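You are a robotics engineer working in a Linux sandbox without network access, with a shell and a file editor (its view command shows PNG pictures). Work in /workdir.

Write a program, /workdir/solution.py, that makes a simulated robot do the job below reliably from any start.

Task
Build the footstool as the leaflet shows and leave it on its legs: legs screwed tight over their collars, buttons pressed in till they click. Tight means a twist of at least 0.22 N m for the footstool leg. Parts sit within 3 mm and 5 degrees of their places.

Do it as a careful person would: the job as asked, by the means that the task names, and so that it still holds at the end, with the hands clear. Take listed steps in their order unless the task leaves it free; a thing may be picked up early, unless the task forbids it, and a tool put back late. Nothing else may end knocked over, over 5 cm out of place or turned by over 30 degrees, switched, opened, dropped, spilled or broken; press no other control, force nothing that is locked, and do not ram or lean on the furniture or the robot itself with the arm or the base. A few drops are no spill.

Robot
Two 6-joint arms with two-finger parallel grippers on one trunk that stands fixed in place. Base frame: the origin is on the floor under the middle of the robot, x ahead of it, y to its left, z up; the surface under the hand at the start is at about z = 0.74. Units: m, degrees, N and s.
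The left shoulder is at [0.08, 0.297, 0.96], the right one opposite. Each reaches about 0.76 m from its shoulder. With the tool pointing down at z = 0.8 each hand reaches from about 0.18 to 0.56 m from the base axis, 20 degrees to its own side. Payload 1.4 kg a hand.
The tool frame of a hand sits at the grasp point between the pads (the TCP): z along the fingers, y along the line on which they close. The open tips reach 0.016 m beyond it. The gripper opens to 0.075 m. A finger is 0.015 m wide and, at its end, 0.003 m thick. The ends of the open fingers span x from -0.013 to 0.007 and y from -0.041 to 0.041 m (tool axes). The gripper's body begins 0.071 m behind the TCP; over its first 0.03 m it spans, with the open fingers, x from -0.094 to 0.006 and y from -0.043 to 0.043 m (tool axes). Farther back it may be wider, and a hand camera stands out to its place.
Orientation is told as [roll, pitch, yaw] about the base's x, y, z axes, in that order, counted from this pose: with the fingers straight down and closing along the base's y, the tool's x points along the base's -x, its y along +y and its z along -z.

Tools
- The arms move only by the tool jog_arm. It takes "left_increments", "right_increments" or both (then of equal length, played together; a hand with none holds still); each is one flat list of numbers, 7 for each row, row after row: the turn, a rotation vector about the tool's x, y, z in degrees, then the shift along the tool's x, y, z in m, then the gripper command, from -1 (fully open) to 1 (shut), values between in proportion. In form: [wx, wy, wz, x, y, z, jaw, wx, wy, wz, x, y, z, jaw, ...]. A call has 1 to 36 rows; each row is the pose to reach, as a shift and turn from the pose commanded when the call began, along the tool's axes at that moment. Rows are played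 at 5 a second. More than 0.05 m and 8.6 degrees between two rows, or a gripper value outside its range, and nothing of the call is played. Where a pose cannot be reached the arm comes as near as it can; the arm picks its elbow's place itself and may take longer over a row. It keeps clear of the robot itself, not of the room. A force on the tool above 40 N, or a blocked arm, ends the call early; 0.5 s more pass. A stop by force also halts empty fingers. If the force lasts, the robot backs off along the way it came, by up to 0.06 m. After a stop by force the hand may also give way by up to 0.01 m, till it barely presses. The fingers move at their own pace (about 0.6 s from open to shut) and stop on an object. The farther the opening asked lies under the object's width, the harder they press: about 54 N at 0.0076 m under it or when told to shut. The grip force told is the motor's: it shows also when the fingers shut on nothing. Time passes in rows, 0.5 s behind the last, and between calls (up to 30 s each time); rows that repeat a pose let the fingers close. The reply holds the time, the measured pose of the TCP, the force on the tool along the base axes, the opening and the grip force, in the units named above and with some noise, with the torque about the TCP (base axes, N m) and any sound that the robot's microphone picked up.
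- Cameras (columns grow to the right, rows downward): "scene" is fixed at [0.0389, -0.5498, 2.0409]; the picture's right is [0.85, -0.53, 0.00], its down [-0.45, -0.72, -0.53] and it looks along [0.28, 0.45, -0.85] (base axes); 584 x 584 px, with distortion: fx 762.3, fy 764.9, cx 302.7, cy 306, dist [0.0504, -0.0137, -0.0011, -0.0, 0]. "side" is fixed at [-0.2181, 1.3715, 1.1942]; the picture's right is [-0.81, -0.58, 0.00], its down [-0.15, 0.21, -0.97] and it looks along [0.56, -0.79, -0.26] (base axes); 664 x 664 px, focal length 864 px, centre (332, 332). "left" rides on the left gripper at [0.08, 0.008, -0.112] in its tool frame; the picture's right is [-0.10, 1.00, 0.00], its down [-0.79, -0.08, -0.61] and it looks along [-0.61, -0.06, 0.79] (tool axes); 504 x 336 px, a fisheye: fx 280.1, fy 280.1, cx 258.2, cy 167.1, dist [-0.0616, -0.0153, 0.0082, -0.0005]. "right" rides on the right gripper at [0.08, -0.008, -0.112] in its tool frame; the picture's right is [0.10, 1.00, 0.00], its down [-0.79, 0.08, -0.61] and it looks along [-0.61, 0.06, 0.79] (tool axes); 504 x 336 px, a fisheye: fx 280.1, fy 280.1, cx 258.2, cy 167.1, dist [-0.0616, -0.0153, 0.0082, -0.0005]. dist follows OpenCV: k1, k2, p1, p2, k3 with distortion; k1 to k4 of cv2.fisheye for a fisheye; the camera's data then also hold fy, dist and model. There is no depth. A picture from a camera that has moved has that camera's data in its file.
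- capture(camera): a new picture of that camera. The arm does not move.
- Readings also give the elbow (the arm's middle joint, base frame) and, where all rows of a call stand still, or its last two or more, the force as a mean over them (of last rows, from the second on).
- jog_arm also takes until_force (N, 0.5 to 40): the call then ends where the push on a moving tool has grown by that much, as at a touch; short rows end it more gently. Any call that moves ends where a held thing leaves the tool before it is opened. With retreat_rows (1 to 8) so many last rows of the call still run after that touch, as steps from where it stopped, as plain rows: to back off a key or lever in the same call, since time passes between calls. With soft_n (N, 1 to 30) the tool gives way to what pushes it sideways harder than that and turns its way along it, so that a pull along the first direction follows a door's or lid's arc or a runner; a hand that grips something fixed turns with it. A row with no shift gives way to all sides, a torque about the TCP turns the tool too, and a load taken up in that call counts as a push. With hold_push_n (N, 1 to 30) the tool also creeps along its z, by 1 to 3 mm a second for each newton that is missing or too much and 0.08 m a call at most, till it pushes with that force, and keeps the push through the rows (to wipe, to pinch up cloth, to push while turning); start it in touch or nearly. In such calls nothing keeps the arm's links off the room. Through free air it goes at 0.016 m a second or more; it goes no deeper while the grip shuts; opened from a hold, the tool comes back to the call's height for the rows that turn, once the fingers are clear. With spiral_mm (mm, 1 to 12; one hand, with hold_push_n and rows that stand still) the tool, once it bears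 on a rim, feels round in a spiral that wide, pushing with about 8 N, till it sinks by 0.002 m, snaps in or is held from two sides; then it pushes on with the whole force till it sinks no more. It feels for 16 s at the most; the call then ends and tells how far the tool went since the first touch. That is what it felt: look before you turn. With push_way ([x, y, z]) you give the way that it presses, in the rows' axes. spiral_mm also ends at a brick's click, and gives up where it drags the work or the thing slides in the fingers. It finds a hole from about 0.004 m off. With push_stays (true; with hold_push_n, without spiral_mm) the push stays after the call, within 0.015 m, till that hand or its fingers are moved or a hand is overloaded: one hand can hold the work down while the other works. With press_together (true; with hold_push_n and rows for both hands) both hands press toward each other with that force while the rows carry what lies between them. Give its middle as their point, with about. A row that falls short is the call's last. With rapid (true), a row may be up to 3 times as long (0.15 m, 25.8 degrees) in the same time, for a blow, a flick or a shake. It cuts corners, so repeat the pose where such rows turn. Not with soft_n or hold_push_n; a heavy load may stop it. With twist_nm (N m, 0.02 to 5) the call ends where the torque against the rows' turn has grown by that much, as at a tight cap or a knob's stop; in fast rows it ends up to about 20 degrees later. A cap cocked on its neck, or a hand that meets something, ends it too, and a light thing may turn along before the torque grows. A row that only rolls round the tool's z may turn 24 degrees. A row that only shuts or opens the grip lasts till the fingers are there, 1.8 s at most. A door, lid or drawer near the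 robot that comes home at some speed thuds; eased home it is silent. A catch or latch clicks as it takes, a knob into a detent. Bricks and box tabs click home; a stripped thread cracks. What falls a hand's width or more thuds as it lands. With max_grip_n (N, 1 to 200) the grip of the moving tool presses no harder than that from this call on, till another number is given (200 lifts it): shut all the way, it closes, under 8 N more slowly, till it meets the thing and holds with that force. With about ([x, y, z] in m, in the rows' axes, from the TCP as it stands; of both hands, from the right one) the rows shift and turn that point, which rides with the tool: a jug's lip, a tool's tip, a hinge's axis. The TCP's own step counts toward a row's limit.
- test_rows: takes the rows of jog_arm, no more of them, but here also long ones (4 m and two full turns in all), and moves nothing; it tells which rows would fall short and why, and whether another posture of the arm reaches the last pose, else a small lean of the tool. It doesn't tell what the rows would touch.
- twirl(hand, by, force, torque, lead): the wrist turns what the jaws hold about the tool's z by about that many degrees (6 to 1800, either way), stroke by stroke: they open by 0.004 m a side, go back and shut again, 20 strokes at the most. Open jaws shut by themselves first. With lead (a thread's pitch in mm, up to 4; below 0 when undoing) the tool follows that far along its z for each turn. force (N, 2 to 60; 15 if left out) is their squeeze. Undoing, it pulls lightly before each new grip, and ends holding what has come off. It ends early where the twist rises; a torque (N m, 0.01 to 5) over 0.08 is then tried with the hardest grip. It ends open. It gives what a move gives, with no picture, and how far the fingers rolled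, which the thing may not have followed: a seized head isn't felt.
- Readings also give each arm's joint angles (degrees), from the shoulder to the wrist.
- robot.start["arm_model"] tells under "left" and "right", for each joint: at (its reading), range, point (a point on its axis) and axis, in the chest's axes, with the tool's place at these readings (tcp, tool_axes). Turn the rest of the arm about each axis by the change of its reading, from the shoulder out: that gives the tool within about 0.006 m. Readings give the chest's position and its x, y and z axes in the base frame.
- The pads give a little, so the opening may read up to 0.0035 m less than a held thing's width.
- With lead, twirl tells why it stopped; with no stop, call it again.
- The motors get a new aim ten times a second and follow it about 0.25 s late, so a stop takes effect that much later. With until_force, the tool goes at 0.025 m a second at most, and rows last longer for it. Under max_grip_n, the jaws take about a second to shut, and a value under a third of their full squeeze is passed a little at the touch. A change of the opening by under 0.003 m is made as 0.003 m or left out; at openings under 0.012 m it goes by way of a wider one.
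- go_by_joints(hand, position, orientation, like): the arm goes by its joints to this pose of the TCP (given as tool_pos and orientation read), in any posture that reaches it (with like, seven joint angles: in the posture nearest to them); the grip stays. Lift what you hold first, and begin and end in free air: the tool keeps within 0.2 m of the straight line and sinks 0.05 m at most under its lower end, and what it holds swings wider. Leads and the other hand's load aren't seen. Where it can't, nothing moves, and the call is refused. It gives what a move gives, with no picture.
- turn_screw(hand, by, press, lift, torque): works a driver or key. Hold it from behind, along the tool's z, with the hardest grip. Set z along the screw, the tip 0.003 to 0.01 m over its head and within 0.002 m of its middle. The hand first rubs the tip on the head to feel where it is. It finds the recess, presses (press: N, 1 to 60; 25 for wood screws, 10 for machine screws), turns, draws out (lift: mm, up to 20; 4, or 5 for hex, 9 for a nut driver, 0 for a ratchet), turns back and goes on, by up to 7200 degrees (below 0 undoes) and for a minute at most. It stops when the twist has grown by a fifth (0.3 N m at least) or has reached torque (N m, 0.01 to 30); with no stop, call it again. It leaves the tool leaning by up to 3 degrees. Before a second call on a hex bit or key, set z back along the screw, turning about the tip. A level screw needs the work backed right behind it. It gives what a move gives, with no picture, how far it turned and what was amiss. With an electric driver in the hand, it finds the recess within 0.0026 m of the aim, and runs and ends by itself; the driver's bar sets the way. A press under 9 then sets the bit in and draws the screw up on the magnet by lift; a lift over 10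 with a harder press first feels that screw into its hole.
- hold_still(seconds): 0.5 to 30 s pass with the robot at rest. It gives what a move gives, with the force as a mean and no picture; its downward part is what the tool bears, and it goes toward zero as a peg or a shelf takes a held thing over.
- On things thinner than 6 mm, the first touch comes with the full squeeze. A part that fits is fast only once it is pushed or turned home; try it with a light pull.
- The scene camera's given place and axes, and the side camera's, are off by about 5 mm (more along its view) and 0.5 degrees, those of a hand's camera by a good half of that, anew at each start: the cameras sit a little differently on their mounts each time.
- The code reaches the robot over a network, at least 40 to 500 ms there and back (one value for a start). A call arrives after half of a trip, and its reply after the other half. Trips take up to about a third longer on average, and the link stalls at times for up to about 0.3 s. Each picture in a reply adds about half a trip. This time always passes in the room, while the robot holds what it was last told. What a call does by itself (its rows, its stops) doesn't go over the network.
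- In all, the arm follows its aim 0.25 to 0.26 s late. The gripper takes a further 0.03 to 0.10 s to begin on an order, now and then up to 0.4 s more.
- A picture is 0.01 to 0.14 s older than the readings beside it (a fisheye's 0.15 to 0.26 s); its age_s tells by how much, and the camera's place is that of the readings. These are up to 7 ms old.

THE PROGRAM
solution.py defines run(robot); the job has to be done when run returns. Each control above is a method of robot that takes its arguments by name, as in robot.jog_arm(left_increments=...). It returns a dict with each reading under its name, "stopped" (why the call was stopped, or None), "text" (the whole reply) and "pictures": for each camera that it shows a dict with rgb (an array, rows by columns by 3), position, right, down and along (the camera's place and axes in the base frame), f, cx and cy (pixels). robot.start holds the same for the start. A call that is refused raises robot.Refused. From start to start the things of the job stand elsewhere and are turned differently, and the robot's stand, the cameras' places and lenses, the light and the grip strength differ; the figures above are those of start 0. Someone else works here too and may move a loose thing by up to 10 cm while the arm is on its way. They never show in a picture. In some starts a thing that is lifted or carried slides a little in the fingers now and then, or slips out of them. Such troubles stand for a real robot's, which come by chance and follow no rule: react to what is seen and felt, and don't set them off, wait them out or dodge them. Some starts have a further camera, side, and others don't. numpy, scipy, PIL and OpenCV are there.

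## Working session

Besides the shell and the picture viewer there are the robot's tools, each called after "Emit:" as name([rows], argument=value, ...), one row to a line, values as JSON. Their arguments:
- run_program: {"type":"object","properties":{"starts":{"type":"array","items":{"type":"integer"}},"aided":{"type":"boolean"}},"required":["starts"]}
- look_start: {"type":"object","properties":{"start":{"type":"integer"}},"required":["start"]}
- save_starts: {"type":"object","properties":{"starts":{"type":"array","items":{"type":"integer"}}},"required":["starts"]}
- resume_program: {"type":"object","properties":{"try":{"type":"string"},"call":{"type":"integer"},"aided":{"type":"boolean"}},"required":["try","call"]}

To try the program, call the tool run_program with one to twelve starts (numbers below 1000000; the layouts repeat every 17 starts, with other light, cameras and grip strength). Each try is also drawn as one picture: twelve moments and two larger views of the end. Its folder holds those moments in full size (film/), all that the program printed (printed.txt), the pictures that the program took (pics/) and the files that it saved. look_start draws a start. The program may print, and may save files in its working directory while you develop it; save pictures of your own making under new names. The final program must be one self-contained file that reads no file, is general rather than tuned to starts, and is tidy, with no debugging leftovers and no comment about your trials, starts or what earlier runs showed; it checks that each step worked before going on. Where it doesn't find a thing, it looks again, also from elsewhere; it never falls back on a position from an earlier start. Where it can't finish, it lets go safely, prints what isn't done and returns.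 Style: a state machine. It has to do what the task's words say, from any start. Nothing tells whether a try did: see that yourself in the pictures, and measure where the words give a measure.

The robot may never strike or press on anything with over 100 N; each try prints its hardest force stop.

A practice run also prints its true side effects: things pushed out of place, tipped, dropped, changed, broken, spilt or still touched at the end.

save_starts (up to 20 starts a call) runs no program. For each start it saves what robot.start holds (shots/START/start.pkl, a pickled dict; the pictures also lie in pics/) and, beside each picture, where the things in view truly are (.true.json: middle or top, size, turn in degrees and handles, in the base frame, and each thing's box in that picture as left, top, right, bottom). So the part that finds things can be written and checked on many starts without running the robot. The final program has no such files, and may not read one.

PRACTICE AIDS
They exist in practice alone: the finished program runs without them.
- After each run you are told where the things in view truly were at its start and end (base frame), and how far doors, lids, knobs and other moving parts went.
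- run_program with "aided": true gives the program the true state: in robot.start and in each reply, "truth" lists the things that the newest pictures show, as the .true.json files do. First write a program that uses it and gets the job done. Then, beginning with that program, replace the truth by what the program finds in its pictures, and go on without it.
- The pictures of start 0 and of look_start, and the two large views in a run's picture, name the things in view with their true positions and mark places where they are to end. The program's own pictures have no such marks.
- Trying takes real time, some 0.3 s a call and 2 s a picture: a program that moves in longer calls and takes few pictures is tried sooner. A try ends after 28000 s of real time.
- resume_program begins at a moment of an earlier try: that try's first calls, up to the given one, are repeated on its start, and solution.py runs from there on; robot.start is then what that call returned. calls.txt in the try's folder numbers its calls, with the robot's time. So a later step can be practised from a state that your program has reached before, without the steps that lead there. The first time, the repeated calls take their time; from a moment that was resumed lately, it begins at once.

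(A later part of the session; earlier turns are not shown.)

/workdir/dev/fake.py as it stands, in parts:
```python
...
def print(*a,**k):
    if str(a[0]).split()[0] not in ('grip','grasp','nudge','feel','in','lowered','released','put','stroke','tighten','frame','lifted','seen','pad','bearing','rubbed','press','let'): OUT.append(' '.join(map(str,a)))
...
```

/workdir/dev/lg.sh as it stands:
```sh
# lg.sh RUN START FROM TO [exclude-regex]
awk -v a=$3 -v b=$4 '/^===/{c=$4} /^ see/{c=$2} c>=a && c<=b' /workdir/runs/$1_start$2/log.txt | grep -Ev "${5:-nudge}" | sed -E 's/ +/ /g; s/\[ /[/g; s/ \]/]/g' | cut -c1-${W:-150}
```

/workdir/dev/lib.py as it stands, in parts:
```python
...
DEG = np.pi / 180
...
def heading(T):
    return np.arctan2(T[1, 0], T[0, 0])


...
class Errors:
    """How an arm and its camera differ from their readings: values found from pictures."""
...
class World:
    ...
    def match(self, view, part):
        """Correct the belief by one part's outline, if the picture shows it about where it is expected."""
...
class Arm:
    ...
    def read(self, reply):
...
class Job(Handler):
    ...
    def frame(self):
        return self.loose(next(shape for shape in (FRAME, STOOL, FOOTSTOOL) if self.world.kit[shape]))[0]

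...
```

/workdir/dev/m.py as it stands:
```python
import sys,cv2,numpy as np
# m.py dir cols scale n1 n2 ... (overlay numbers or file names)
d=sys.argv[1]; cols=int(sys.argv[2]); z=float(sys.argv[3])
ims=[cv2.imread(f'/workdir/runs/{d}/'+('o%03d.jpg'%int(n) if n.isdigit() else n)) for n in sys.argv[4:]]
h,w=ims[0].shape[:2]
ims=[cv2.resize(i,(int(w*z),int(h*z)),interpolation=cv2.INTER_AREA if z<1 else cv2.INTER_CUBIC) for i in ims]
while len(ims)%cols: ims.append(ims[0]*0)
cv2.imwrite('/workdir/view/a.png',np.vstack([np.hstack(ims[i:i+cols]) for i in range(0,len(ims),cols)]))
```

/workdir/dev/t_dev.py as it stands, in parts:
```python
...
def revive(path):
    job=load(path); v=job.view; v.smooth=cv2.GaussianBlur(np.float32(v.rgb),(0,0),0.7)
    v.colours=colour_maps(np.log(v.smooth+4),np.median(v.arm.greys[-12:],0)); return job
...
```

View /workdir/view/a.png

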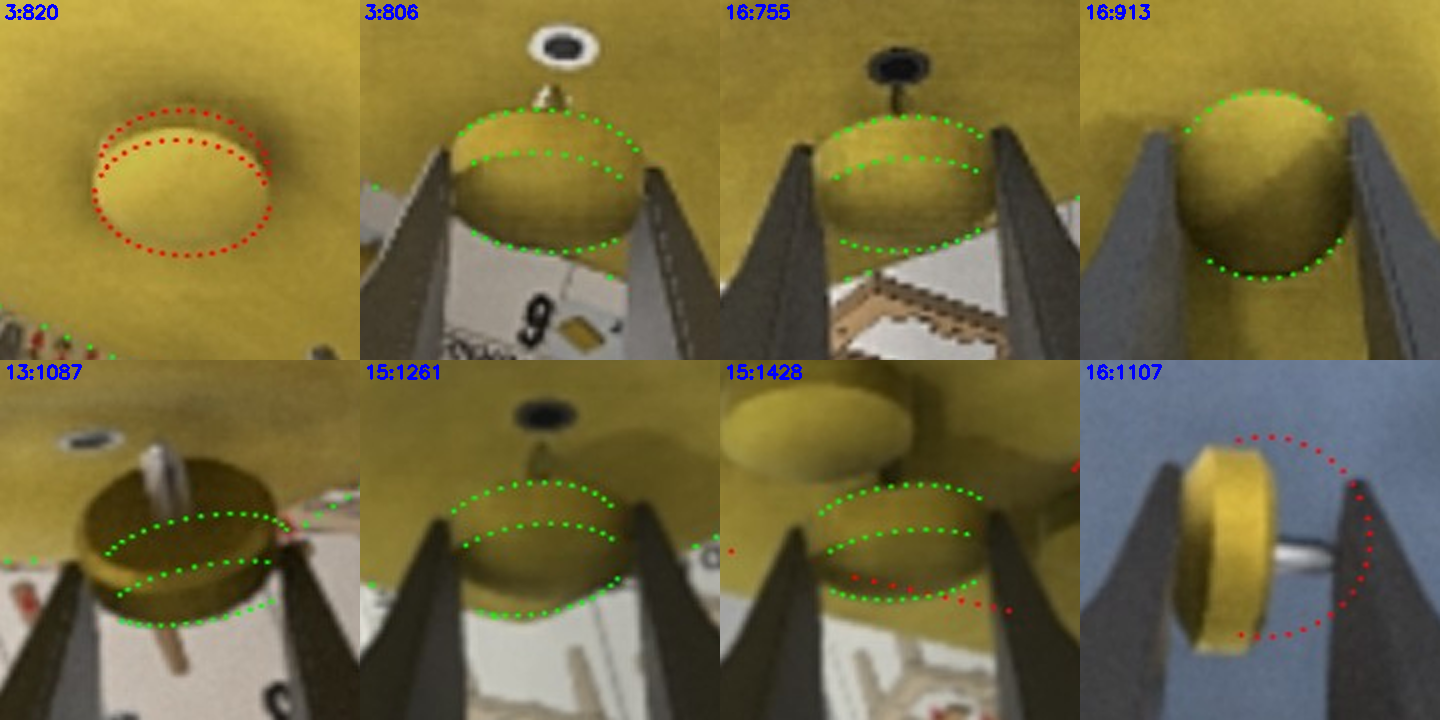

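```bash
cd /workdir/dev; cat > an5.py <<'E'
import re,sys,glob,numpy as np
np.set_printoptions(precision=1,suppress=True,linewidth=190)
num=lambda s:np.array(s.split(),float)
for f in sorted(glob.glob('/workdir/runs/%s_*/log.txt'%sys.argv[1])):
    t=open(f).read()
    if '=== buttons' not in t: continue
    for seg in t.split('=== buttons')[1:]:
        hs=seg.split('in hand')[1:]
        if not hs: continue
        o=f.split('_start')[1][:2].strip('/')+':'+seg.split()[1]+' '+''.join(re.findall(r'fetch button at \[.*? (\S+)\] (\w)\w+ cost \S+ pitch (\d+) False',seg)[-1]).replace('0.7','z')
        for h in hs[:2]:
            m=re.match(r' \[(.*?)\] lean (\S+) \[(.*?)\](?: TRUE \[(.*?)\] tilt (\d+))?',h); fe=re.findall(r'feel \[(.*?)\]',h)
            o+=' | ln%s'%m[2]+(' err%s t%s'%(num(m[3])-num(m[4]),m[5]) if m[4] and num(m[4])[2]>8 else '')+' z%.1f n%d'%(num(fe[0])[2] if fe else 0,len(fe))
        print(re.sub(' +',' ',o),len(hs),'slid'*('slid ' in seg),'SNAP'*('snap' in seg),'ok'*('released' in seg.split('in hand')[-1]))
E
python an5.py 026
```

```text
11:821 z57l28 | ln0.1 z3.2 n3 1   ok
11:865 z53l28 | ln0.7 z0.1 n1 1  SNAP ok
11:917 z57l28 | ln0.8 err[ 0.7 -1. -2.5] t2 z2.9 n2 1  SNAP ok
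13:949 z58l28 | ln0.9 z8.3 n7 | ln2.0 z8.3 n7 3 slid  
13:1014 z57l40 | ln0.8 z9.2 n7 | ln7.4 z8.5 n7 4 slid  
13:1111 z54l28 | ln0.9 z8.3 n7 | ln28.3 z10.9 n7 2 slid  
13:1177 z57l35 | ln5.3 z8.3 n7 | ln2.2 err[ 2.4 -2.7 -1.8] t6 z3.1 n7 4 slid  
15:1222 z58l35 | ln0.3 err[ 0.2 -0.4 -1.3] t2 z4.4 n7 | ln7.5 err[-0.9 -2.2 -0.6] t2 z5.2 n7 2   
15:1285 z56l35 | ln1.5 err[-2.2 0.9 -0.1] t2 z2.4 n1 1  SNAP ok
15:1313 z58r48 | ln1.3 z4.3 n3 1  SNAP 
15:1346 z53l35 | ln1.0 z14.6 n5 1 slid  
15:1438 z53l35 | ln1.0 z14.4 n6 | ln1.4 z13.7 n7 4 slid  
15:1564 z53l28 | ln1.6 z14.0 n7 | ln15.7 z13.9 n3 4 slid  
15:1677 z53l35 | ln1.2 z14.3 n7 | ln3.2 z14.0 n7 4 slid  
16:740 z57l28 | ln10.6 z6.1 n7 1 slid  
16:778 z53l28 | ln0.7 z3.9 n2 1  SNAP ok
16:817 z52l30 | ln1.0 z0.0 n1 1   ok
16:854 z52l40 | ln0.3 z5.4 n7 | ln0.2 z4.7 n7 4   
16:935 z53l28 | ln0.4 z2.0 n1 1  SNAP ok
16:964 z57l28 | ln0.2 err[ 0.3 -0.3 -1.6] t1 z2.5 n2 1  SNAP ok
16:996 z57l35 | ln0.4 err[ 1.5 0.2 -1.4] t3 z-0.3 n1 1   ok
16:1042 z53l20 | ln0.5 z-1.7 n1 1   ok
3:788 z58r28 | ln0.1 err[ 0.8 1.5 -2.7] t1 z3.1 n4 1  SNAP 
3:821 z57r28 | ln1.2 z13.8 n7 | ln1.4 z18.2 n7 4 slid  
3:920 z57r28 | ln2.4 z13.8 n2 | ln3.1 z10.0 n7 4   
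3:1003 z57r28 | ln1.3 err[ 1.1 1. -2.3] t1 z13.5 n7 | ln11.3 err[ 3.5 -0.5 2.6] t2 z16.1 n7 4 slid  
3:1086 z57r28 | ln0.7 z12.6 n7 | ln1.0 z13.4 n7 4   
3:1173 z54r28 | ln1.1 z13.4 n5 | ln20.4 z14.7 n7 4 slid  
```

```bash
cd /workdir/dev; bash lg.sh 026 13 958 985 '^grasp|^grip|^lifted|^seen' | head -24; echo; bash lg.sh 026 16 862 885 'nudge|^grasp|^grip|^lifted|^seen' | head -14; python m.py 026_start13 2 .9 $(bash lg.sh 026 13 960 970 | awk '/see/{print $2}' | tail -2)
```

```text
 see 958 l [-0.41 0.29 0.19] 
 nudge [1.64 -3.07 2.11]
 nudge [-0.86 0.6 1.13]
 nudge [0.47 -1.06 1.56]
 nudge [-0.29 0.4 0.76]
 see 964 l [0.19 0.28 -0.41] but:1.00/2
 see 966 l [0.46 0.02 -0.18] but:0.96/2
 see 969 l [0.13 -0.36 0.31] but:0.96/2
in hand [-1.25 -0.14 -12.27] lean 0.9 [0.24 -1.04 13.7] TRUE [3. 4. 7.] tilt 1
 nudge [-0.22 0.86 -13.7]
 nudge [-0.89 -0.71 -13.89]
 nudge [-1.71 1.8 -15.53]
 nudge [-1.19 1.27 -14.95]
 nudge [-1.29 1.13 -15.01]
 feel [1.48 -0.39 8.27] [3.8 -2.7 4.5] TRUE [4. 4. 7.] tilt 1
 feel [1.99 -0.44 8.36] [4.6 -2.1 5.3] TRUE [4. 4. 7.] tilt 1
 feel [2.39 -0.57 8.32] [4.8 -2.8 4.1] TRUE [4. 5. 7.] tilt 3
 feel [2.64 0.11 8.49] [6.2 -1.3 3.6] TRUE [4. 5. 7.] tilt 6
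 feel [1.77 0.22 8.76] [4.6 -1.7 2.4] TRUE [3. 6. 7.] tilt 8
 feel [1.9 -0.35 8.75] [5.3 -0.9 2.6] TRUE [3. 6. 7.] tilt 11
 feel [0.6 -0.34 8.9] [5. -1.5 3.2] TRUE [1. 6. 7.] tilt 13
 see 985 l [-0.04 -0.01 -0.11] but:0.88/1
in hand [-1.23 -0.76 -12.27] lean 2.0 [-1.51 0.01 13.42] TRUE [2. 6. 7.] tilt 1
 nudge [1.66 -0.58 -13.43]

 see 862 l [-0.2 0.43 -0.43] 
 see 869 l [-0.24 -0.12 0.24] but:1.00/2
 see 871 l [0.1 -0.3 -0.38] but:0.96/2
 see 876 l [-0.14 -0.08 -0.05] but:0.96/2
in hand [2.28 -0.03 -12.39] lean 0.3 [-0.04 1.39 15.51] 
 feel [2.44 0.54 5.44] [0.6 1. 1.7] 
 feel [2.1 -0.05 4.62] [4.2 1.9 1.7] 
 feel [-1.69 -0.16 3.08] [5.6 2.4 0.8] 
 feel [1.71 1.54 4.58] [-5.3 -2.9 -0.8] 
 feel [2.75 1.49 4.93] [3.7 2.8 3.] 
 feel [0.24 0.55 6.69] [4.9 2.5 1.7] 
 feel [0.59 1.01 7.51] [2.9 2.9 3.6] 
```

View /workdir/view/a.png

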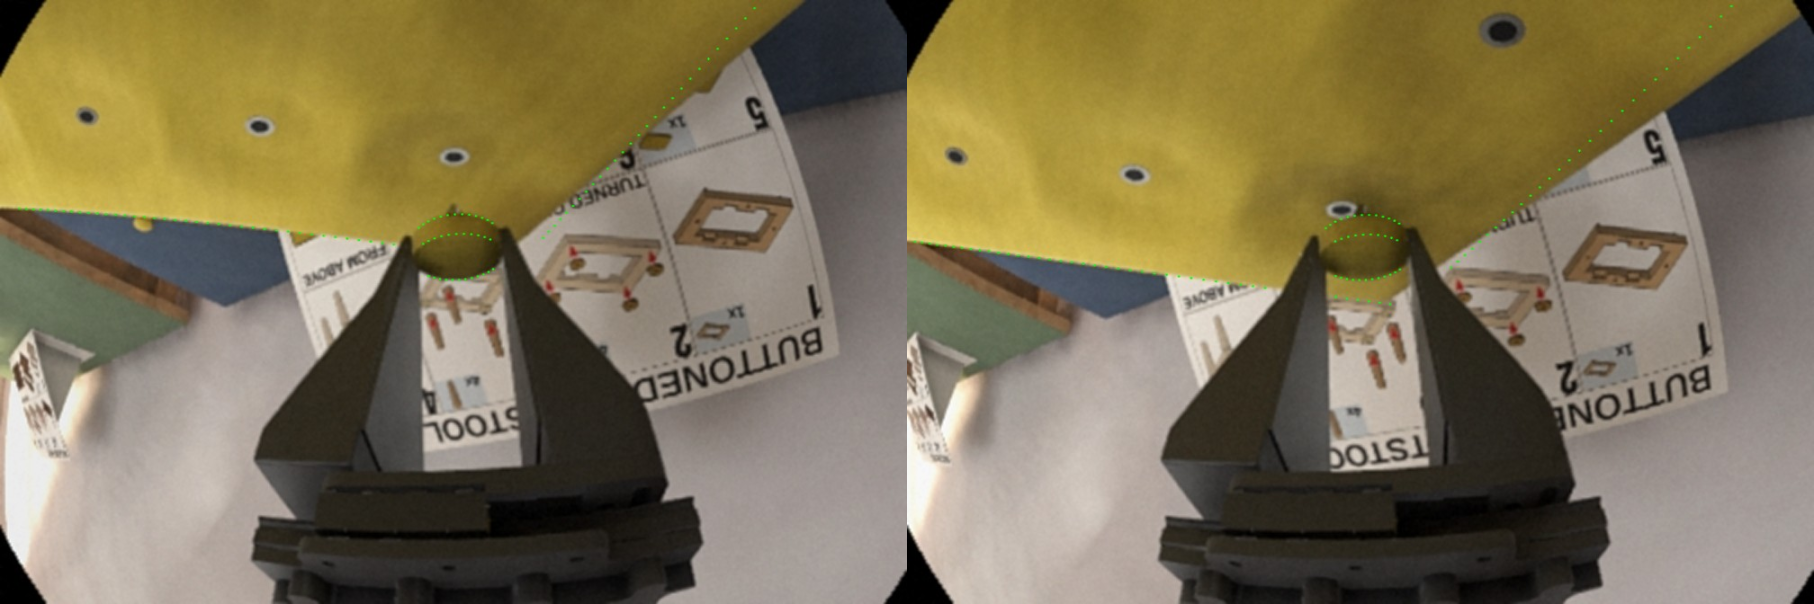

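```bash
cd /workdir/dev; cat src/25_trace.py; sed -n 60,150p src/05_parts.py
```

```text
# ---------------------------------------------------------------- fitting a part's outline to a picture

def hidden(eye, P, bodies, margin):
    """Whether points lie behind any of these bodies, each a shape with its pose."""
    behind = np.zeros(len(P), bool)
    sight = unit(P - eye)
    for shape, T in bodies:
        near = ~behind & (norm(cross(T[:3, 3] - eye, sight)) < shape.radius + margin)
        if near.any():
            back = inv(T)
            own_eye, points = carry(back, eye), carry(back, P[near])
            behind[near] = np.any([solid.hides(own_eye, points, margin) for solid in shape.solids], 0)
    return behind


class Trace:
    """The outline that a shape should show at a pose, and how it must move to match the picture."""

    NOISE = 0.55

    def __init__(self, view, shape, T, others):
        self.view, self.shape, self.start, self.others = view, shape, T, others
        self.twist, self.swell = np.zeros(6), 0.0
        self.match = self.foreign = self.bare = 0.0
        self.draw()

    def draw(self):
        """Work out the visible outline at the pose reached so far."""
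        view, T = self.view, moved(self.start, self.twist)
        eye = view.pose[:3, 3]
        P, out, contour = self.shape.outline(carry(inv(T), eye))
        own = ~hidden(carry(inv(T), eye), P, [(self.shape, np.eye(4))] * (self.shape in (FRAME, STOOL, FOOTSTOOL)), -0.2 * MM)
        world = carry(T, P)
        shown = own & view.free(view.project(world))
        shown[shown] = ~hidden(eye, world[shown], self.others, 1.5 * MM)
        self.share = (shown & contour).sum() / max(1, (own & contour).sum())
        self.points, self.out, self.contour = P[shown], out[shown], contour[shown]
        holes = self.shape.holes[~hidden(eye, carry(T, self.shape.holes), self.others, 4 * MM)]
        self.holes = holes[unit(eye - carry(T, holes)) @ T[:3, 2] > 0.3]

    def linear(self):
        """Pixels of the outline, the way across it there, and how far a twist moves it that way."""
        T = moved(self.start, self.twist)
        P, out = carry(T, self.points), self.out @ T[:3, :3].T
        pixels, G = self.view.slopes(P, T[:3, 3])
        along = np.einsum("nij,nj->ni", G[:, :, :3], cross(out, P - self.view.pose[:3, 3]))
        across = unit(along)[:, ::-1] * [1, -1]
        across *= np.sign(np.einsum("ni,nij,nj->n", across, G[:, :, :3], out))[:, None]
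        return pixels, across, np.einsum("ni,nij->nj", across, G), G.mean(0)

    def slide(self, spread):
        """Shift the whole outline to where the part's colour fills it best."""
        pixels, across, _, G = self.linear()
        S = G @ spread @ G.T + np.eye(2)
        reach = min(45.0, 3.5 * np.sqrt(np.linalg.eigvalsh(S)[1]))
        some = np.flatnonzero(self.contour)[::1 + self.contour.sum() // 50]
        shifts = grid(*[np.linspace(-reach, reach, 2 * int(reach / 1.5) + 1)] * 2, [0])[:, :2]
        colours = self.view.colours
        image = (np.float32(colours["warm"]) + colours[self.shape.colour]) / 510
        inner, outer = (sample(image, shifts[:, None] + pixels[some] + k * across[some]) for k in (-2, 2))
        merit = (inner - outer).mean(1) - 0.012 * np.einsum("ni,ij,nj->n", shifts, np.linalg.inv(S), shifts)
        self.twist = spread @ G.T @ np.linalg.solve(S, shifts[merit.argmax()])

    def edges(self, pixels, across, reach):
        """How far across the outline the likeliest edge lies at each point, and how clear it is."""
        offsets = np.arange(-reach - 1.5, reach + 1.51, 0.5)
        spots = pixels[:, None] + across[:, None] * offsets[:, None]
        rgb = sample(self.view.smooth, spots, cv2.INTER_CUBIC)
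        change = (rgb[:, 3:] - rgb[:, :-3]) / 1.5
        cooling = np.maximum(0, change @ [-0.6, -0.4, 0.85]) * self.contour[:, None]
        strength = norm(change) / 1.7 + 2 * cooling
        offsets = offsets[1:-4] + 0.75
        before, here, after = strength[:, :-2], strength[:, 1:-1], strength[:, 2:]
        clear = np.minimum(here / (rgb[:, 2:-3].mean(2) + 25), 0.25) / 0.25
        if reach > 3:
            warm = self.view.shows("warm", spots)
            clear = clear * (0.5 + 0.5 * (warm[:, :-5] - warm[:, 5:]))
        clear = clear * (here >= before) * (here > after) * self.view.free(spots[:, 2:-3], 1)
        best = np.arange(len(pixels)), (clear * np.exp(-(offsets / reach) ** 2)).argmax(1)
        between = (after - before)[best] / (2 * here - before - after + 1e-6)[best].clip(1e-6) / 4
        return offsets[best[1]] + np.clip(between, -0.25, 0.25), ramp(clear[best], 0.08, 0.4)

    def hole_misfits(self):
        """For the holes that show as dark spots: how a twist moves them, and how far off they are."""
        T, radius = moved(self.start, self.twist), self.shape.hole_radius
        patch = grid(*[np.linspace(-2.2, 2.2, 23) * radius] * 2, [0])
        rows, misfits = [np.zeros((0, 6))], [np.zeros(0)]
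        for hole in self.holes:
            spots = self.view.project(carry(T, hole + patch))
            if self.view.free(spots).all():
                red = sample(self.view.smooth, spots)[:, 0] + 4
                dark = np.clip(0.72 - red / np.median(red), 0, 0.3)
                if dark.sum() > 3 and dark[norm(patch) > 2.1 * radius].sum() < 0.03 * dark.sum():
                    pixels, G = self.view.slopes(carry(T, [hole, hole + dark @ patch / dark.sum()]), T[:3, 3])
                    rows.append(G[0])
                    misfits.append(pixels[1] - pixels[0])
        return np.vstack(rows), np.concatenate(misfits)

    def fit(self, spread):
        """Fit the pose, which is known beforehand to within this covariance. Tells if it matches."""
        if self.contour.sum() < 8:
            return False
        self.slide(spread)
        prior = np.linalg.inv(np.pad(spread + 1e-9 * np.eye(6), (0, 1)) + np.diag([0] * 6 + [0.2 ** 2]))
        for reach in (8, 5, 3, 2, 1.5) if self.shape.radius > 0.03 else (4, 3, 2, 1.5):
            if reach > 2:
                self.draw()
            if self.contour.sum() < 8:
                return False
            pixels, across, J, _ = self.linear()
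            misfit, clear = self.edges(pixels + across * (self.swell * self.contour)[:, None], across, reach)
            crowding = np.sum(norm(pixels[:, None] - pixels) < 3, 1)
            trust = clear * np.where(self.contour, 1, 0.4 * (reach < 3)) / crowding + 1e-9
            J, noise, count = np.c_[J, self.contour], self.NOISE / np.sqrt(trust), len(pixels)
            if reach < 3:
                rows, more = self.hole_misfits()
                J, misfit = np.vstack([J, np.pad(rows, ((0, 0), (0, 1)))]), np.r_[misfit, more]
                noise = np.r_[noise, np.full(len(more), 0.25)]
            step, weights = robust_step(J, misfit, noise * max(1, reach / 2), prior,
                                        np.r_[self.twist, self.swell], reach * 0.7)
            self.twist, self.swell = self.twist + step[:6], self.swell + step[6]
        self.left = (misfit - J @ step)[:count]
        inside = self.view.shows("table", pixels - 2.5 * across)[self.contour] < 0.5
        self.match = np.mean(inside & ((np.abs(self.left) < 1) & (clear > 0.1))[self.contour])
        self.bare = 1 - inside.mean()
        self.foreign = np.mean(self.view.shows("warm", pixels - 2.5 * across)[self.contour] < 0.35)
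        self.summarise(J, weights, misfit - J @ step)
        return self.match > 0.55 and self.foreign < 0.35

    def summarise(self, J, weights, left):
        """Boil the fit down to six measurements of the twist, each with a noise of one."""
        info = J.T @ (J * weights[:, None])
        pull = J.T @ (weights * (left + J @ np.r_[self.twist, self.swell]))
        share = info[:6, 6] / (info[6, 6] + 0.2 ** -2)
        info, pull = info[:6, :6] - np.outer(share, info[6, :6]), pull[:6] - share * pull[6]
        sight = self.start[:3, 3] - self.view.pose[:3, 3]
        blur = 0.12 * norm(sight) / self.view.focal[0] + 0.08 * MM
        floor = np.diag(np.repeat([blur, blur / self.shape.radius], 3))
        floor[:3, :3] += 1.5 * blur / self.shape.radius * np.outer(sight, unit(sight))
        strengths, ways = np.linalg.eigh(floor @ info @ floor)
        strengths = np.maximum(strengths, 1e-9)
        gain = np.sqrt(strengths / (1 + strengths))
        self.rows = gain[:, None] * ways.T @ inv(floor)
        self.misfit = gain * (ways.T @ floor @ pull) / strengths
def rim(radius, z, face, count=40, rounding=0.0):
    return edge(ring(count) * radius + z * Z, face, ring(count), rounding)


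def block_edges(xs, ys, zs, rounding=0.0, step=0.007):
    ends = np.array([xs, ys, zs]) + [rounding, -rounding]
    rows = []
    for i, j, k in ((0, 1, 2), (1, 2, 0), (2, 0, 1)):
        for m, n in np.ndindex(2, 2):
            line = np.zeros((2, 3))
            line[:, i], line[:, j], line[:, k] = ends[i], ends[j, m], ends[k, n]
            rows.append(straight(*line, np.eye(3)[j] * (2 * m - 1), np.eye(3)[k] * (2 * n - 1),
                                 rounding, step))
    return np.vstack(rows)


class Shape:
    """What a kind of part looks like and what room it takes."""

    def __init__(self, name, colour, solids, edges, holes=(), hole_radius=0.0, taper=None, blurred=None):
        self.name, self.colour, self.solids, self.edges = name, colour, solids, np.vstack(edges)
        self.holes, self.hole_radius = np.array(holes, float).reshape(-1, 3), hole_radius
        self.taper, self.blurred = taper, blurred
        self.corners = np.vstack([solid.corners for solid in solids])
        self.radius = norm(self.corners).max()
        self.foot = self.corners[:, 2].min() * Z
        self.skin = self.skin_points()

    def skin_points(self):
        """A few points along the edges and sides, to stand for the part while it is carried."""
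        P, a, b, rounding = np.split(self.edges, [3, 6, 9], 1)
        P = P + (a + b) * rounding
        if self.taper:
            low, high, r_low, r_high = self.taper
            return np.vstack(np.linspace(ring(8) * r_low + low * Z, ring(8) * r_high + high * Z, 6))
        return P[::3]

    def distance(self, P):
        return np.min([solid.distance(P) for solid in self.solids], 0)

    def outline(self, eye):
        """The edge points that face an eye, the way across each edge, and which lie on the contour."""
        # Where a disc's side is only a few pixels wide, the disc looks thinner than it is.
        thin = self.blurred and norm(eye[:2]) / norm(eye) ** 2 < 3.0
        P, a, b, rounding = np.split(np.vstack(self.blurred) if thin else self.edges, [3, 6, 9], 1)
        sight = unit(eye - P)
        front_a, front_b = np.sum(a * sight, 1), np.sum(b * sight, 1)
        contour = (front_a > 0) != (front_b > 0)
        crease = (np.minimum(front_a, front_b) > 0.2) & (rounding[:, 0] < 1.5 * MM)
        out = unit(cross(cross(a, b), sight))
        out *= np.sign(np.sum(out * (a + b), 1))[:, None]
        shown = contour | crease
        P = P + np.where(contour[:, None], out, unit(a + b)) * rounding
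        P, out, contour = P[shown], out[shown], contour[shown]
        if self.taper:
            low, high, r_low, r_high = self.taper
            slope = (r_high - r_low) / (high - low)
            k = (r_low + slope * (eye[2] - low)) / (norm(eye[:2]) + 1e-9)
            if abs(k) < 0.9:
                z = np.linspace(low, high, 41)[1::2, None]
                for angle in np.arctan2(eye[1], eye[0]) + np.arccos(k) * np.array([1, -1]):
                    way = rz(angle)[:, 0]
                    P = np.vstack([P, way * (r_low + slope * (z - low)) + z * Z])
                    out = np.vstack([out, np.tile(unit(way - slope * Z), (len(z), 1))])
                    contour = np.r_[contour, np.ones(len(z), bool)]
        return P, out, contour


class Assembly(Shape):
    """A shape with others fixed to it, each at its pose."""

    def __init__(self, name, main, pieces):
        self.pieces = [(main, np.eye(4))] + pieces
        solids = [Solid(carry(T, solid.corners), solid.normals @ T[:3, :3].T)
                  for shape, T in self.pieces for solid in shape.solids if solid.radius > 0.02]
        super().__init__(name, main.colour, solids, [main.edges], main.holes, main.hole_radius)

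    def skin_points(self):
        return np.vstack([carry(T, shape.skin) for shape, T in self.pieces])[::2]

    def outline(self, eye):
        rows = []
        for shape, T in self.pieces:
            P, out, contour = shape.outline(carry(inv(T), eye))
            rows.append((carry(T, P), out @ T[:3, :3].T, contour))
        return [np.concatenate(column) for column in zip(*rows)]


def both(half):
    return [-half, half]
```

```bash
cd /workdir/dev; for s in "5 365 386" "6 340 358" "12 270 288" "13 398 417" "8 310 340"; do echo "--- $s"; bash lg.sh 026 $s 'nudge|^grasp|^lifted|^seen|^ see.*\] $' | tail -11 | cut -c1-125; done
```

```text
--- 5 365 386
slid 0.7777777777777778 1.0 [0.01 0. 1.35 -0.56 0.87 -1.14] 0.0308
 see 374 l [0.51 0.32 0.32] leg:0.75/12
slid 0.75 0.9354838709677419 [-0.11 -0.08 0.61 -3.77 0.7 -9.97] 0.0308
 see 376 l [-0.16 -0.2 -0.08] leg:0.61/5
slid 0.6136363636363636 0.6666666666666666 [-7.69 -0.18 -7.44 -3.93 -10.2 -17.43] 0.0308
in hand [-8.71 -0.18 -19.26] lean 11.0 [-4.58 -0.64 5.25] 
 feel [0.16 -0.2 1.24] [-2.4 -0.3 -2.8] 
lowered [-10.58 -0.93 5.32 1.35 -9.28 -7.17] [-0.9 0.5 0.5] 
 see 386 l [-0.2 -0.02 -0.14] !leg:0.47/-1
lost sight of the leg at [0.507, 0.244, 0.843]
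legs: the leg at [0.507, 0.244, 0.843] did not stay where it was put
--- 6 340 358
 see 342 r [0.58 0.04 0.99] leg:1.00/5
 see 344 r [-0.13 -0.24 -0.43] leg:0.83/6
 see 347 r [-0.22 -0.26 -0.14] leg:0.83/3
in hand [-4.04 -1.08 -19.58] lean 2.0 [4.62 2.92 7.3] 
 feel [-3.67 -2.53 -3.12] [0.4 -0.4 0.6] 
lowered [-3.01 -1.59 6.11 0.29 -0.74 15.15] [0.4 -0.2 -1.9] 
 see 358 r [0.12 0.22 0.07] !leg:0.54/-1
lost sight of the leg at [0.377, -0.123, 0.843]
legs: the leg at [0.377, -0.123, 0.843] did not stay where it was put
--- 12 270 288
 see 273 l [0.43 -0.14 0.66] leg:0.78/10
slid 0.782608695652174 1.0 [-3.41 0.41 2.86 -2.22 -0.21 -4.14] 0.031
 see 275 l [-0.75 0.35 -0.72] leg:0.85/14
 see 277 l [0.33 0.09 0.13] leg:0.89/16
in hand [-7.64 0.29 -14.47] lean 1.3 [0.98 -0.22 14.09] 
 feel [0.16 -0.83 0.44] [0.2 -0.3 2.6] 
lowered [0.32 -2.06 6.25 0.93 -0.13 5.97] [-1.7 -0.1 3.2] 
 see 288 l [0.04 0.35 -0.27] !leg:0.26/-1
lost sight of the leg at [0.439, 0.049, 0.843]
legs: the leg at [0.439, 0.049, 0.843] did not stay where it was put
--- 13 398 417
 see 406 r [0.1 0.64 0.26] leg:0.63/2
slid 0.6304347826086957 0.6304347826086957 [-10.34 -0.28 -3.54 -0.37 -5.57 1.09] 0.0312
in hand [-11.37 -0.28 -15.36] lean 1.4 [4.22 0.55 3.07] 
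 feel [-2.08 -1.96 0.18] [1.5 1.1 -1.4] 
lowered [0.2 -2.29 5.48 0.04 2.2 -2.25] [-0.9 -0.3 2.9] 
 see 417 r [-0.06 -0.62 -0.33] !leg:0.41/-1
lost sight of the leg at [0.337, -0.048, 0.843]
legs: the leg at [0.337, -0.048, 0.843] did not stay where it was put
--- 8 310 340
in hand [-3.75 -0.17 -10.92] lean 0.3 [0.35 0.75 15.28] 
 feel [-0.78 0.63 -0.88] [-0.3 0.5 3.8] 
lowered [-0.51 0.45 5.05 0.18 0.27 0.06] [0.2 0.8 4.4] 
released [-0.03 -0.38 0.32 0.32 0.62 -0.08] 
=== legs call 330 t 549 cpu 25
screw left -10.0 70.0 -140.0
 see 332 l [-1.01 0.04 -1.79] fra:1.00/48 !rac:0.19/-1 !leg:0.09/-1 !leg:0.31/-1 !leg:0.31/-1 !but:0.00/-1 !but:0.00/-1 !but:
legs: the fingers missed the leg at [0.5, 0.019, 0.845]
=== legs call 339 t 567 cpu 25
STOP ['time: 570.6', "left joints allow a turn about the tool's z of: [10.0, -10.0]", 'stops so far: 1, the hardest at 40 N',
legs: the left arm was stopped: stopped in row 7 (left hand): the force on the tool passed its limit at 40 N (the readings ar
```

```bash
cd /workdir/dev; cat > m.py <<'E'
import sys,cv2,numpy as np
# m.py RUN cols scale start:call ...
cols=int(sys.argv[2]); z=float(sys.argv[3]); ims=[]
for s in sys.argv[4:]:
    k,n=map(int,s.split(':')); i=cv2.imread('/workdir/runs/%s_start%d/o%03d.jpg'%(sys.argv[1],k,n))
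    i=cv2.resize(i,None,fx=z,fy=z,interpolation=cv2.INTER_AREA); cv2.putText(i,s,(4,18),0,.6,(0,255,255),2); ims.append(i)
while len(ims)%cols: ims.append(ims[0]*0)
cv2.imwrite('/workdir/view/a.png',np.vstack([np.hstack(ims[i:i+cols]) for i in range(0,len(ims),cols)]))
E
python m.py 026 3 .62 5:374 5:376 5:386 6:347 6:358 12:288 13:406 13:417 8:332
```

```text
(no output)
```

View /workdir/view/a.png

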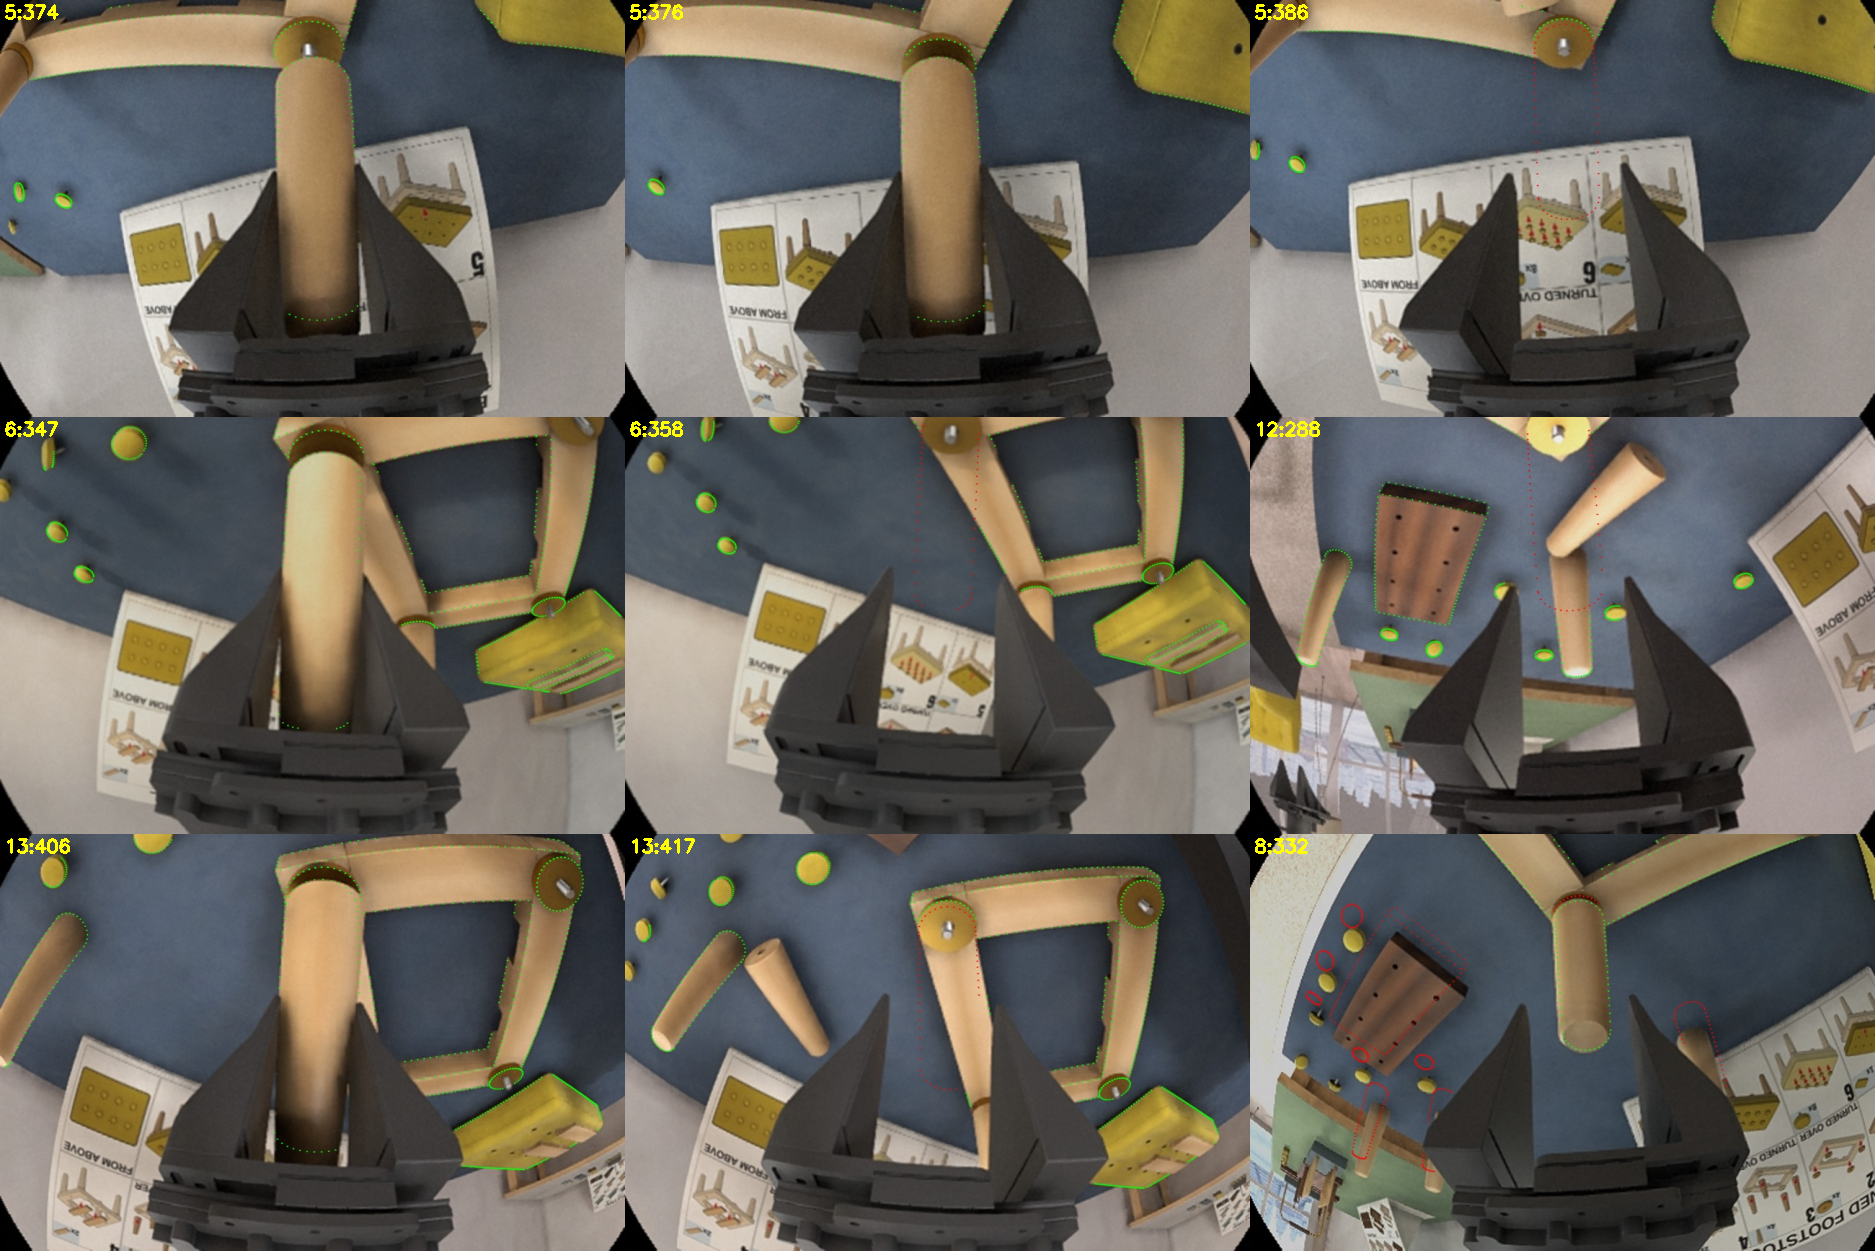

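```bash
cd /workdir/dev; W=170 bash lg.sh 026 8 240 345 'nudge|^grasp|^lifted|^seen|feel|^grip|in hand|^ see [0-9]+ r' | cut -c1-170 | tail -32; echo; bash lg.sh 026 2 225 378 'nudge|^grasp|^lifted|^seen|feel|^grip|in hand|^ see.*\] $' | tail -38
```

```text
 see 284 l [0.41 0.13 0.16] 
released [0.54 -0.48 -0.06 -0.08 0.09 0.07] 
=== collars call 285 t 478 cpu 21
=== draw_near call 286 t 479 cpu 21
shift frame at [0.515, 0.118, 0.753] left cost 2.3 pitch 180 [0.42 0.16 0.75] 82
 see 288 l [-0.58 -0.21 -0.91] 
 see 295 l [0.15 -0.08 0.02] fra:1.00/0
 see 297 l [0.36 -0.14 0.13] fra:0.99/0
put down [0.08 -0.93 1.17 -0.19 -0.33 -0.15] [-0.3 0.3 -3.5]
 see 305 l [-0.08 0.07 -0.09] 
released [-0.31 -0.31 0.2 -0.16 -0.21 -0.1] 
=== clear_bench call 306 t 514 cpu 23
=== collars call 307 t 516 cpu 23
=== draw_near call 308 t 517 cpu 23
=== legs call 309 t 519 cpu 24
fetch leg at [0.335, -0.027, 0.805] left cost 0.4 pitch 28 False
 see 311 l [-0.22 -0.04 -0.14] 
 see 317 l [-0.79 -1.07 0.45] leg:1.00/0
 see 319 l [0.54 1.13 0.35] leg:1.00/0
 see 322 l [0.17 0.48 0.13] leg:1.00/0
lowered [-0.51 0.45 5.05 0.18 0.27 0.06] [0.2 0.8 4.4] 
 see 329 l [0.24 0.19 0.02] 
released [-0.03 -0.38 0.32 0.32 0.62 -0.08] 
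=== legs call 330 t 549 cpu 25
screw left -10.0 70.0 -140.0
 see 332 l [-1.01 0.04 -1.79] fra:1.00/48 !rac:0.19/-1 !leg:0.09/-1 !leg:0.31/-1 !leg:0.31/-1 !but:0.00/-1 !but:0.00/-1 !but:0.40/-1 !but:0.00/-1 !but:0.00/-1 !col:0.21/-
legs: the fingers missed the leg at [0.5, 0.019, 0.845]
=== legs call 339 t 567 cpu 25
STOP ['time: 570.6', "left joints allow a turn about the tool's z of: [10.0, -10.0]", 'stops so far: 1, the hardest at 40 N', 'stopped in row 7 (left hand): the force on 
legs: the left arm was stopped: stopped in row 7 (left hand): the force on the tool passed its limit at 40 N (the readings are from after the stop); the commanded pose is
=== legs call 343 t 572 cpu 25
screw left -26.0 45.0 -110.0

=== draw_near call 265 t 450 cpu 19
=== legs call 266 t 451 cpu 19
fetch leg at [0.674, 0.389, 0.805] left cost 3.4 pitch 40 False
 see 276 l [0.26 0.08 0.38] leg:0.86/13
 see 278 l [0.19 0.5 0.68] leg:0.88/6
 see 281 l [-0.16 0.1 -0.09] leg:0.90/2
lowered [1.75 1.05 4.76 0.38 -0.58 0.49] [0. 1.1 1.7] 
released [-0.35 0.35 -0.08 -0.2 0.47 0.08] 
=== legs call 290 t 484 cpu 20
screw left -50.0 80.0 -50.0
stroke 128 twist 0.11 [2.72 -1.59 -1.15] [-5.52 -4.04 -1.11] [-3.1 -3.5 0.1] 0.0267
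 see 300 l [-0.11 -0.3 0.26] !rac:0.98/-1
stroke 257 twist 0.14 [3.95 0.32 5.71] [1.86 -3.15 12.69] [-5.1 -3.5 -3.8] 0.0273
 see 308 l [-0.05 -0.39 -0.15] fra:0.91/55 !rac:0.91/-1
legs: the leg at [0.588, 0.471, 0.842] has moved out of reach
=== legs call 312 t 516 cpu 21
screw left -58.00000000000001 80.0 -45.0
stroke 380 twist 0.14 [-0.76 1.11 1.94] [-4.33 -7.43 1.89] [-3.1 -2.9 0.3] 0.0271
 see 326 l [0.25 -0.64 0.49] !rac:1.00/-1
stroke 504 twist 0.11 [0.89 -0.48 3.33] [-6.64 -2.65 -0.69] [-3.5 -4.4 0.9] 0.0273
 see 334 l [0.03 -0.16 -0.04] fra:0.97/44 !rac:0.96/-1
stroke 627 twist 0.03 [1.79 -0.47 0.56] [-3.11 -1.85 0.67] [-2.6 -2.9 0.5] 0.0271
stroke 750 twist 0.15 [1.99 0.3 0.76] [-4.5 -1.99 5.81] [-1.2 -1.5 -0.9] 0.0273
 see 346 l [-0.01 -0. -0.32] !rac:0.71/-1
stroke 875 twist 0.10 [0.33 -0.99 -0.83] [6.03 9.7 23.33] [1.1 -0.8 -3.3] 0.0262
 see 353 l [-0.47 -0.98 -0.8] !rac:0.75/-1
stroke 998 twist 0.05 [-1.53 -0.73 2.53] [5.25 6.12 21.19] [0.1 -0.8 -4.] 0.0258
 see 358 l [0.52 0.45 1.59] fra:0.91/30 !rac:0.32/-1 !leg:0.57/196 !leg:0.36/-1 !col:0.25/-1
stroke 1123 twist 0.04 [0.64 0.92 -0.05] [9.29 8.15 37.13] [4.6 1.5 -3.6] 0.0227
 see 366 l [1.41 2.08 3.53] fra:0.93/30 !rac:0.69/-1 leg:1.00/37 leg:0.74/35 !col:0.08/-1
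legs: the fingers missed the leg at [0.574, 0.536, 0.842]
=== legs call 369 t 608 cpu 22
screw left -50.0 80.0 -35.0
 see 374 l [-2.1 -0.71 -4.65] !leg:0.03/-1
 see 375 l [0.15 0.05 0.29] !leg:0.44/-1
legs: the leg at [0.574, 0.536, 0.842] is not seen on its bolt
=== legs call 376 t 616 cpu 22
screw left -50.0 80.0 -35.0
```

```bash
cd /workdir/dev; sed -n '/^class View/,/def project/p' src/10_view.py; sed -n 329,334p ../runs/026_start8/calls.txt | cut -c1-200; cat > tmp.py <<'E'
exec(open('/workdir/dev/jobs.py').read())
for n in (329,332,345):
    try: j=revive('/workdir/runs/026_start8/look%03d.pkl'%n)
    except Exception as e: print(n,e); continue
    a=j.view.arm; print(n,j.frame,heading(j.frame.pose)/DEG,a.q/DEG,(a.aim-a.q)/DEG,a.force,a.errors.values[Errors.ZERO]/DEG)
E
python tmp.py; bash lg.sh 026 8 343 352 | head -5
```

```text
class View:
    """A picture of a hand's fisheye camera, with the posture in which it was taken."""

    def __init__(self, picture, arm):
        self.rgb = np.asarray(picture["rgb"])[..., :3].astype(np.uint8)
        self.focal = np.array([picture["f"], picture.get("fy", picture["f"])], float)
        self.centre = np.array([picture["cx"], picture["cy"]], float)
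        self.bulge = np.r_[np.array(picture["dist"], float)[3::-1], 1.0]
        self.arm, self.seen, self.missed = arm, {}, set()
        self.posture = (arm.q.copy(), arm.slack.copy(), arm.load_torques())
        self.opening = arm.opening
        self.smooth = cv2.GaussianBlur(np.float32(self.rgb), (0, 0), 0.7)
        self.locate()
        self.mask_gripper(3 if arm.errors.values[Errors.MOUNT].any() else 12)
        level = np.log(self.smooth + 4)
        grey = level[cv2.erode(self.gripper, disc(25)) > 0]
        grey = grey[grey[:, 1] >= np.median(grey[:, 1])]
        arm.greys.append(np.median(grey - grey[:, 1:2], 0))
        self.colours = colour_maps(level, np.median(arm.greys[-12:], 0))

    def locate(self):
        self.pose, self.effects = self.arm.errors.camera(*self.posture)

    def mask_gripper(self, margin):
        mask = np.zeros(self.rgb.shape[:2], np.uint8)
        to_camera = inv(self.arm.errors.mount())
        for finger, corners in GRIPPER_PATCHES:
            points = on_gripper(self.arm.side, self.opening, finger, corners, 0.008, closed=True)
            cv2.fillPoly(mask, [np.round(self.lens(carry(to_camera, points))).astype(np.int32)], 1)
        self.gripper = cv2.dilate(mask, disc(2 * margin + 1))

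    def shows(self, colour, pixels):
        return sample(self.colours[colour], pixels) / np.float32(255)

    def free(self, pixels, margin=3):
        """Whether these pixels are in the picture and not behind the gripper."""
        return self.inside(pixels, margin) & (sample(self.gripper, pixels, cv2.INTER_NEAREST) == 0)

    def lens(self, P):
        """Pixels of points given in the camera's frame."""
        r = np.hypot(P[..., 0], P[..., 1]) + 1e-12
        angle = np.minimum(np.arctan2(r, P[..., 2]), 1.5)
        scale = angle * np.polyval(self.bulge, angle ** 2) / r
        return P[..., :2] * scale[..., None] * self.focal + self.centre

    def project(self, P):
329 547.2 s capture
330 548.7 s hold_still
331 550.9 s jog_arm
332 551.1 s capture
333 553.5 s jog_arm
334 556.0 s jog_arm
329 frame at [0.416, 0.161, 0.753] -97.74894014476834 [-32.79  27.8   -1.89 -61.21  -5.12  -4.31] [-0.22 -1.83 -0.43  0.34 -0.41 -0.04] [ 0.5 -0.3 -2.6] [-0.23  0.12  0.03  6.82  2.04  0.66]
332 frame at [0.416, 0.161, 0.753] -97.83206608177335 [-33.33  49.61 -48.91 -17.93  -3.41  -2.29] [-0.24  1.03 -1.21  0.71  0.48  0.65] [-4.8  3.1 -2.1] [-0.23  0.1   0.04  6.83  2.04  0.65]
345 [Errno 2] No such file or directory: '/workdir/runs/026_start8/look345.pkl'
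=== legs call 343 t 572 cpu 25
screw left -26.0 45.0 -110.0
 see 346 l [0.05 -2. 1.52] !fra:0.09/-1 leg:0.62/42 !but:0.47/-1
 see 347 l [0.26 -0.23 0.43] !but:0.50/-1
stroke 154 twist 0.06 [1.84 -1.39 -1.08] [-0.31 4.75 -2.06] [-1.5 -0.1 -0.9] 0.0266
```

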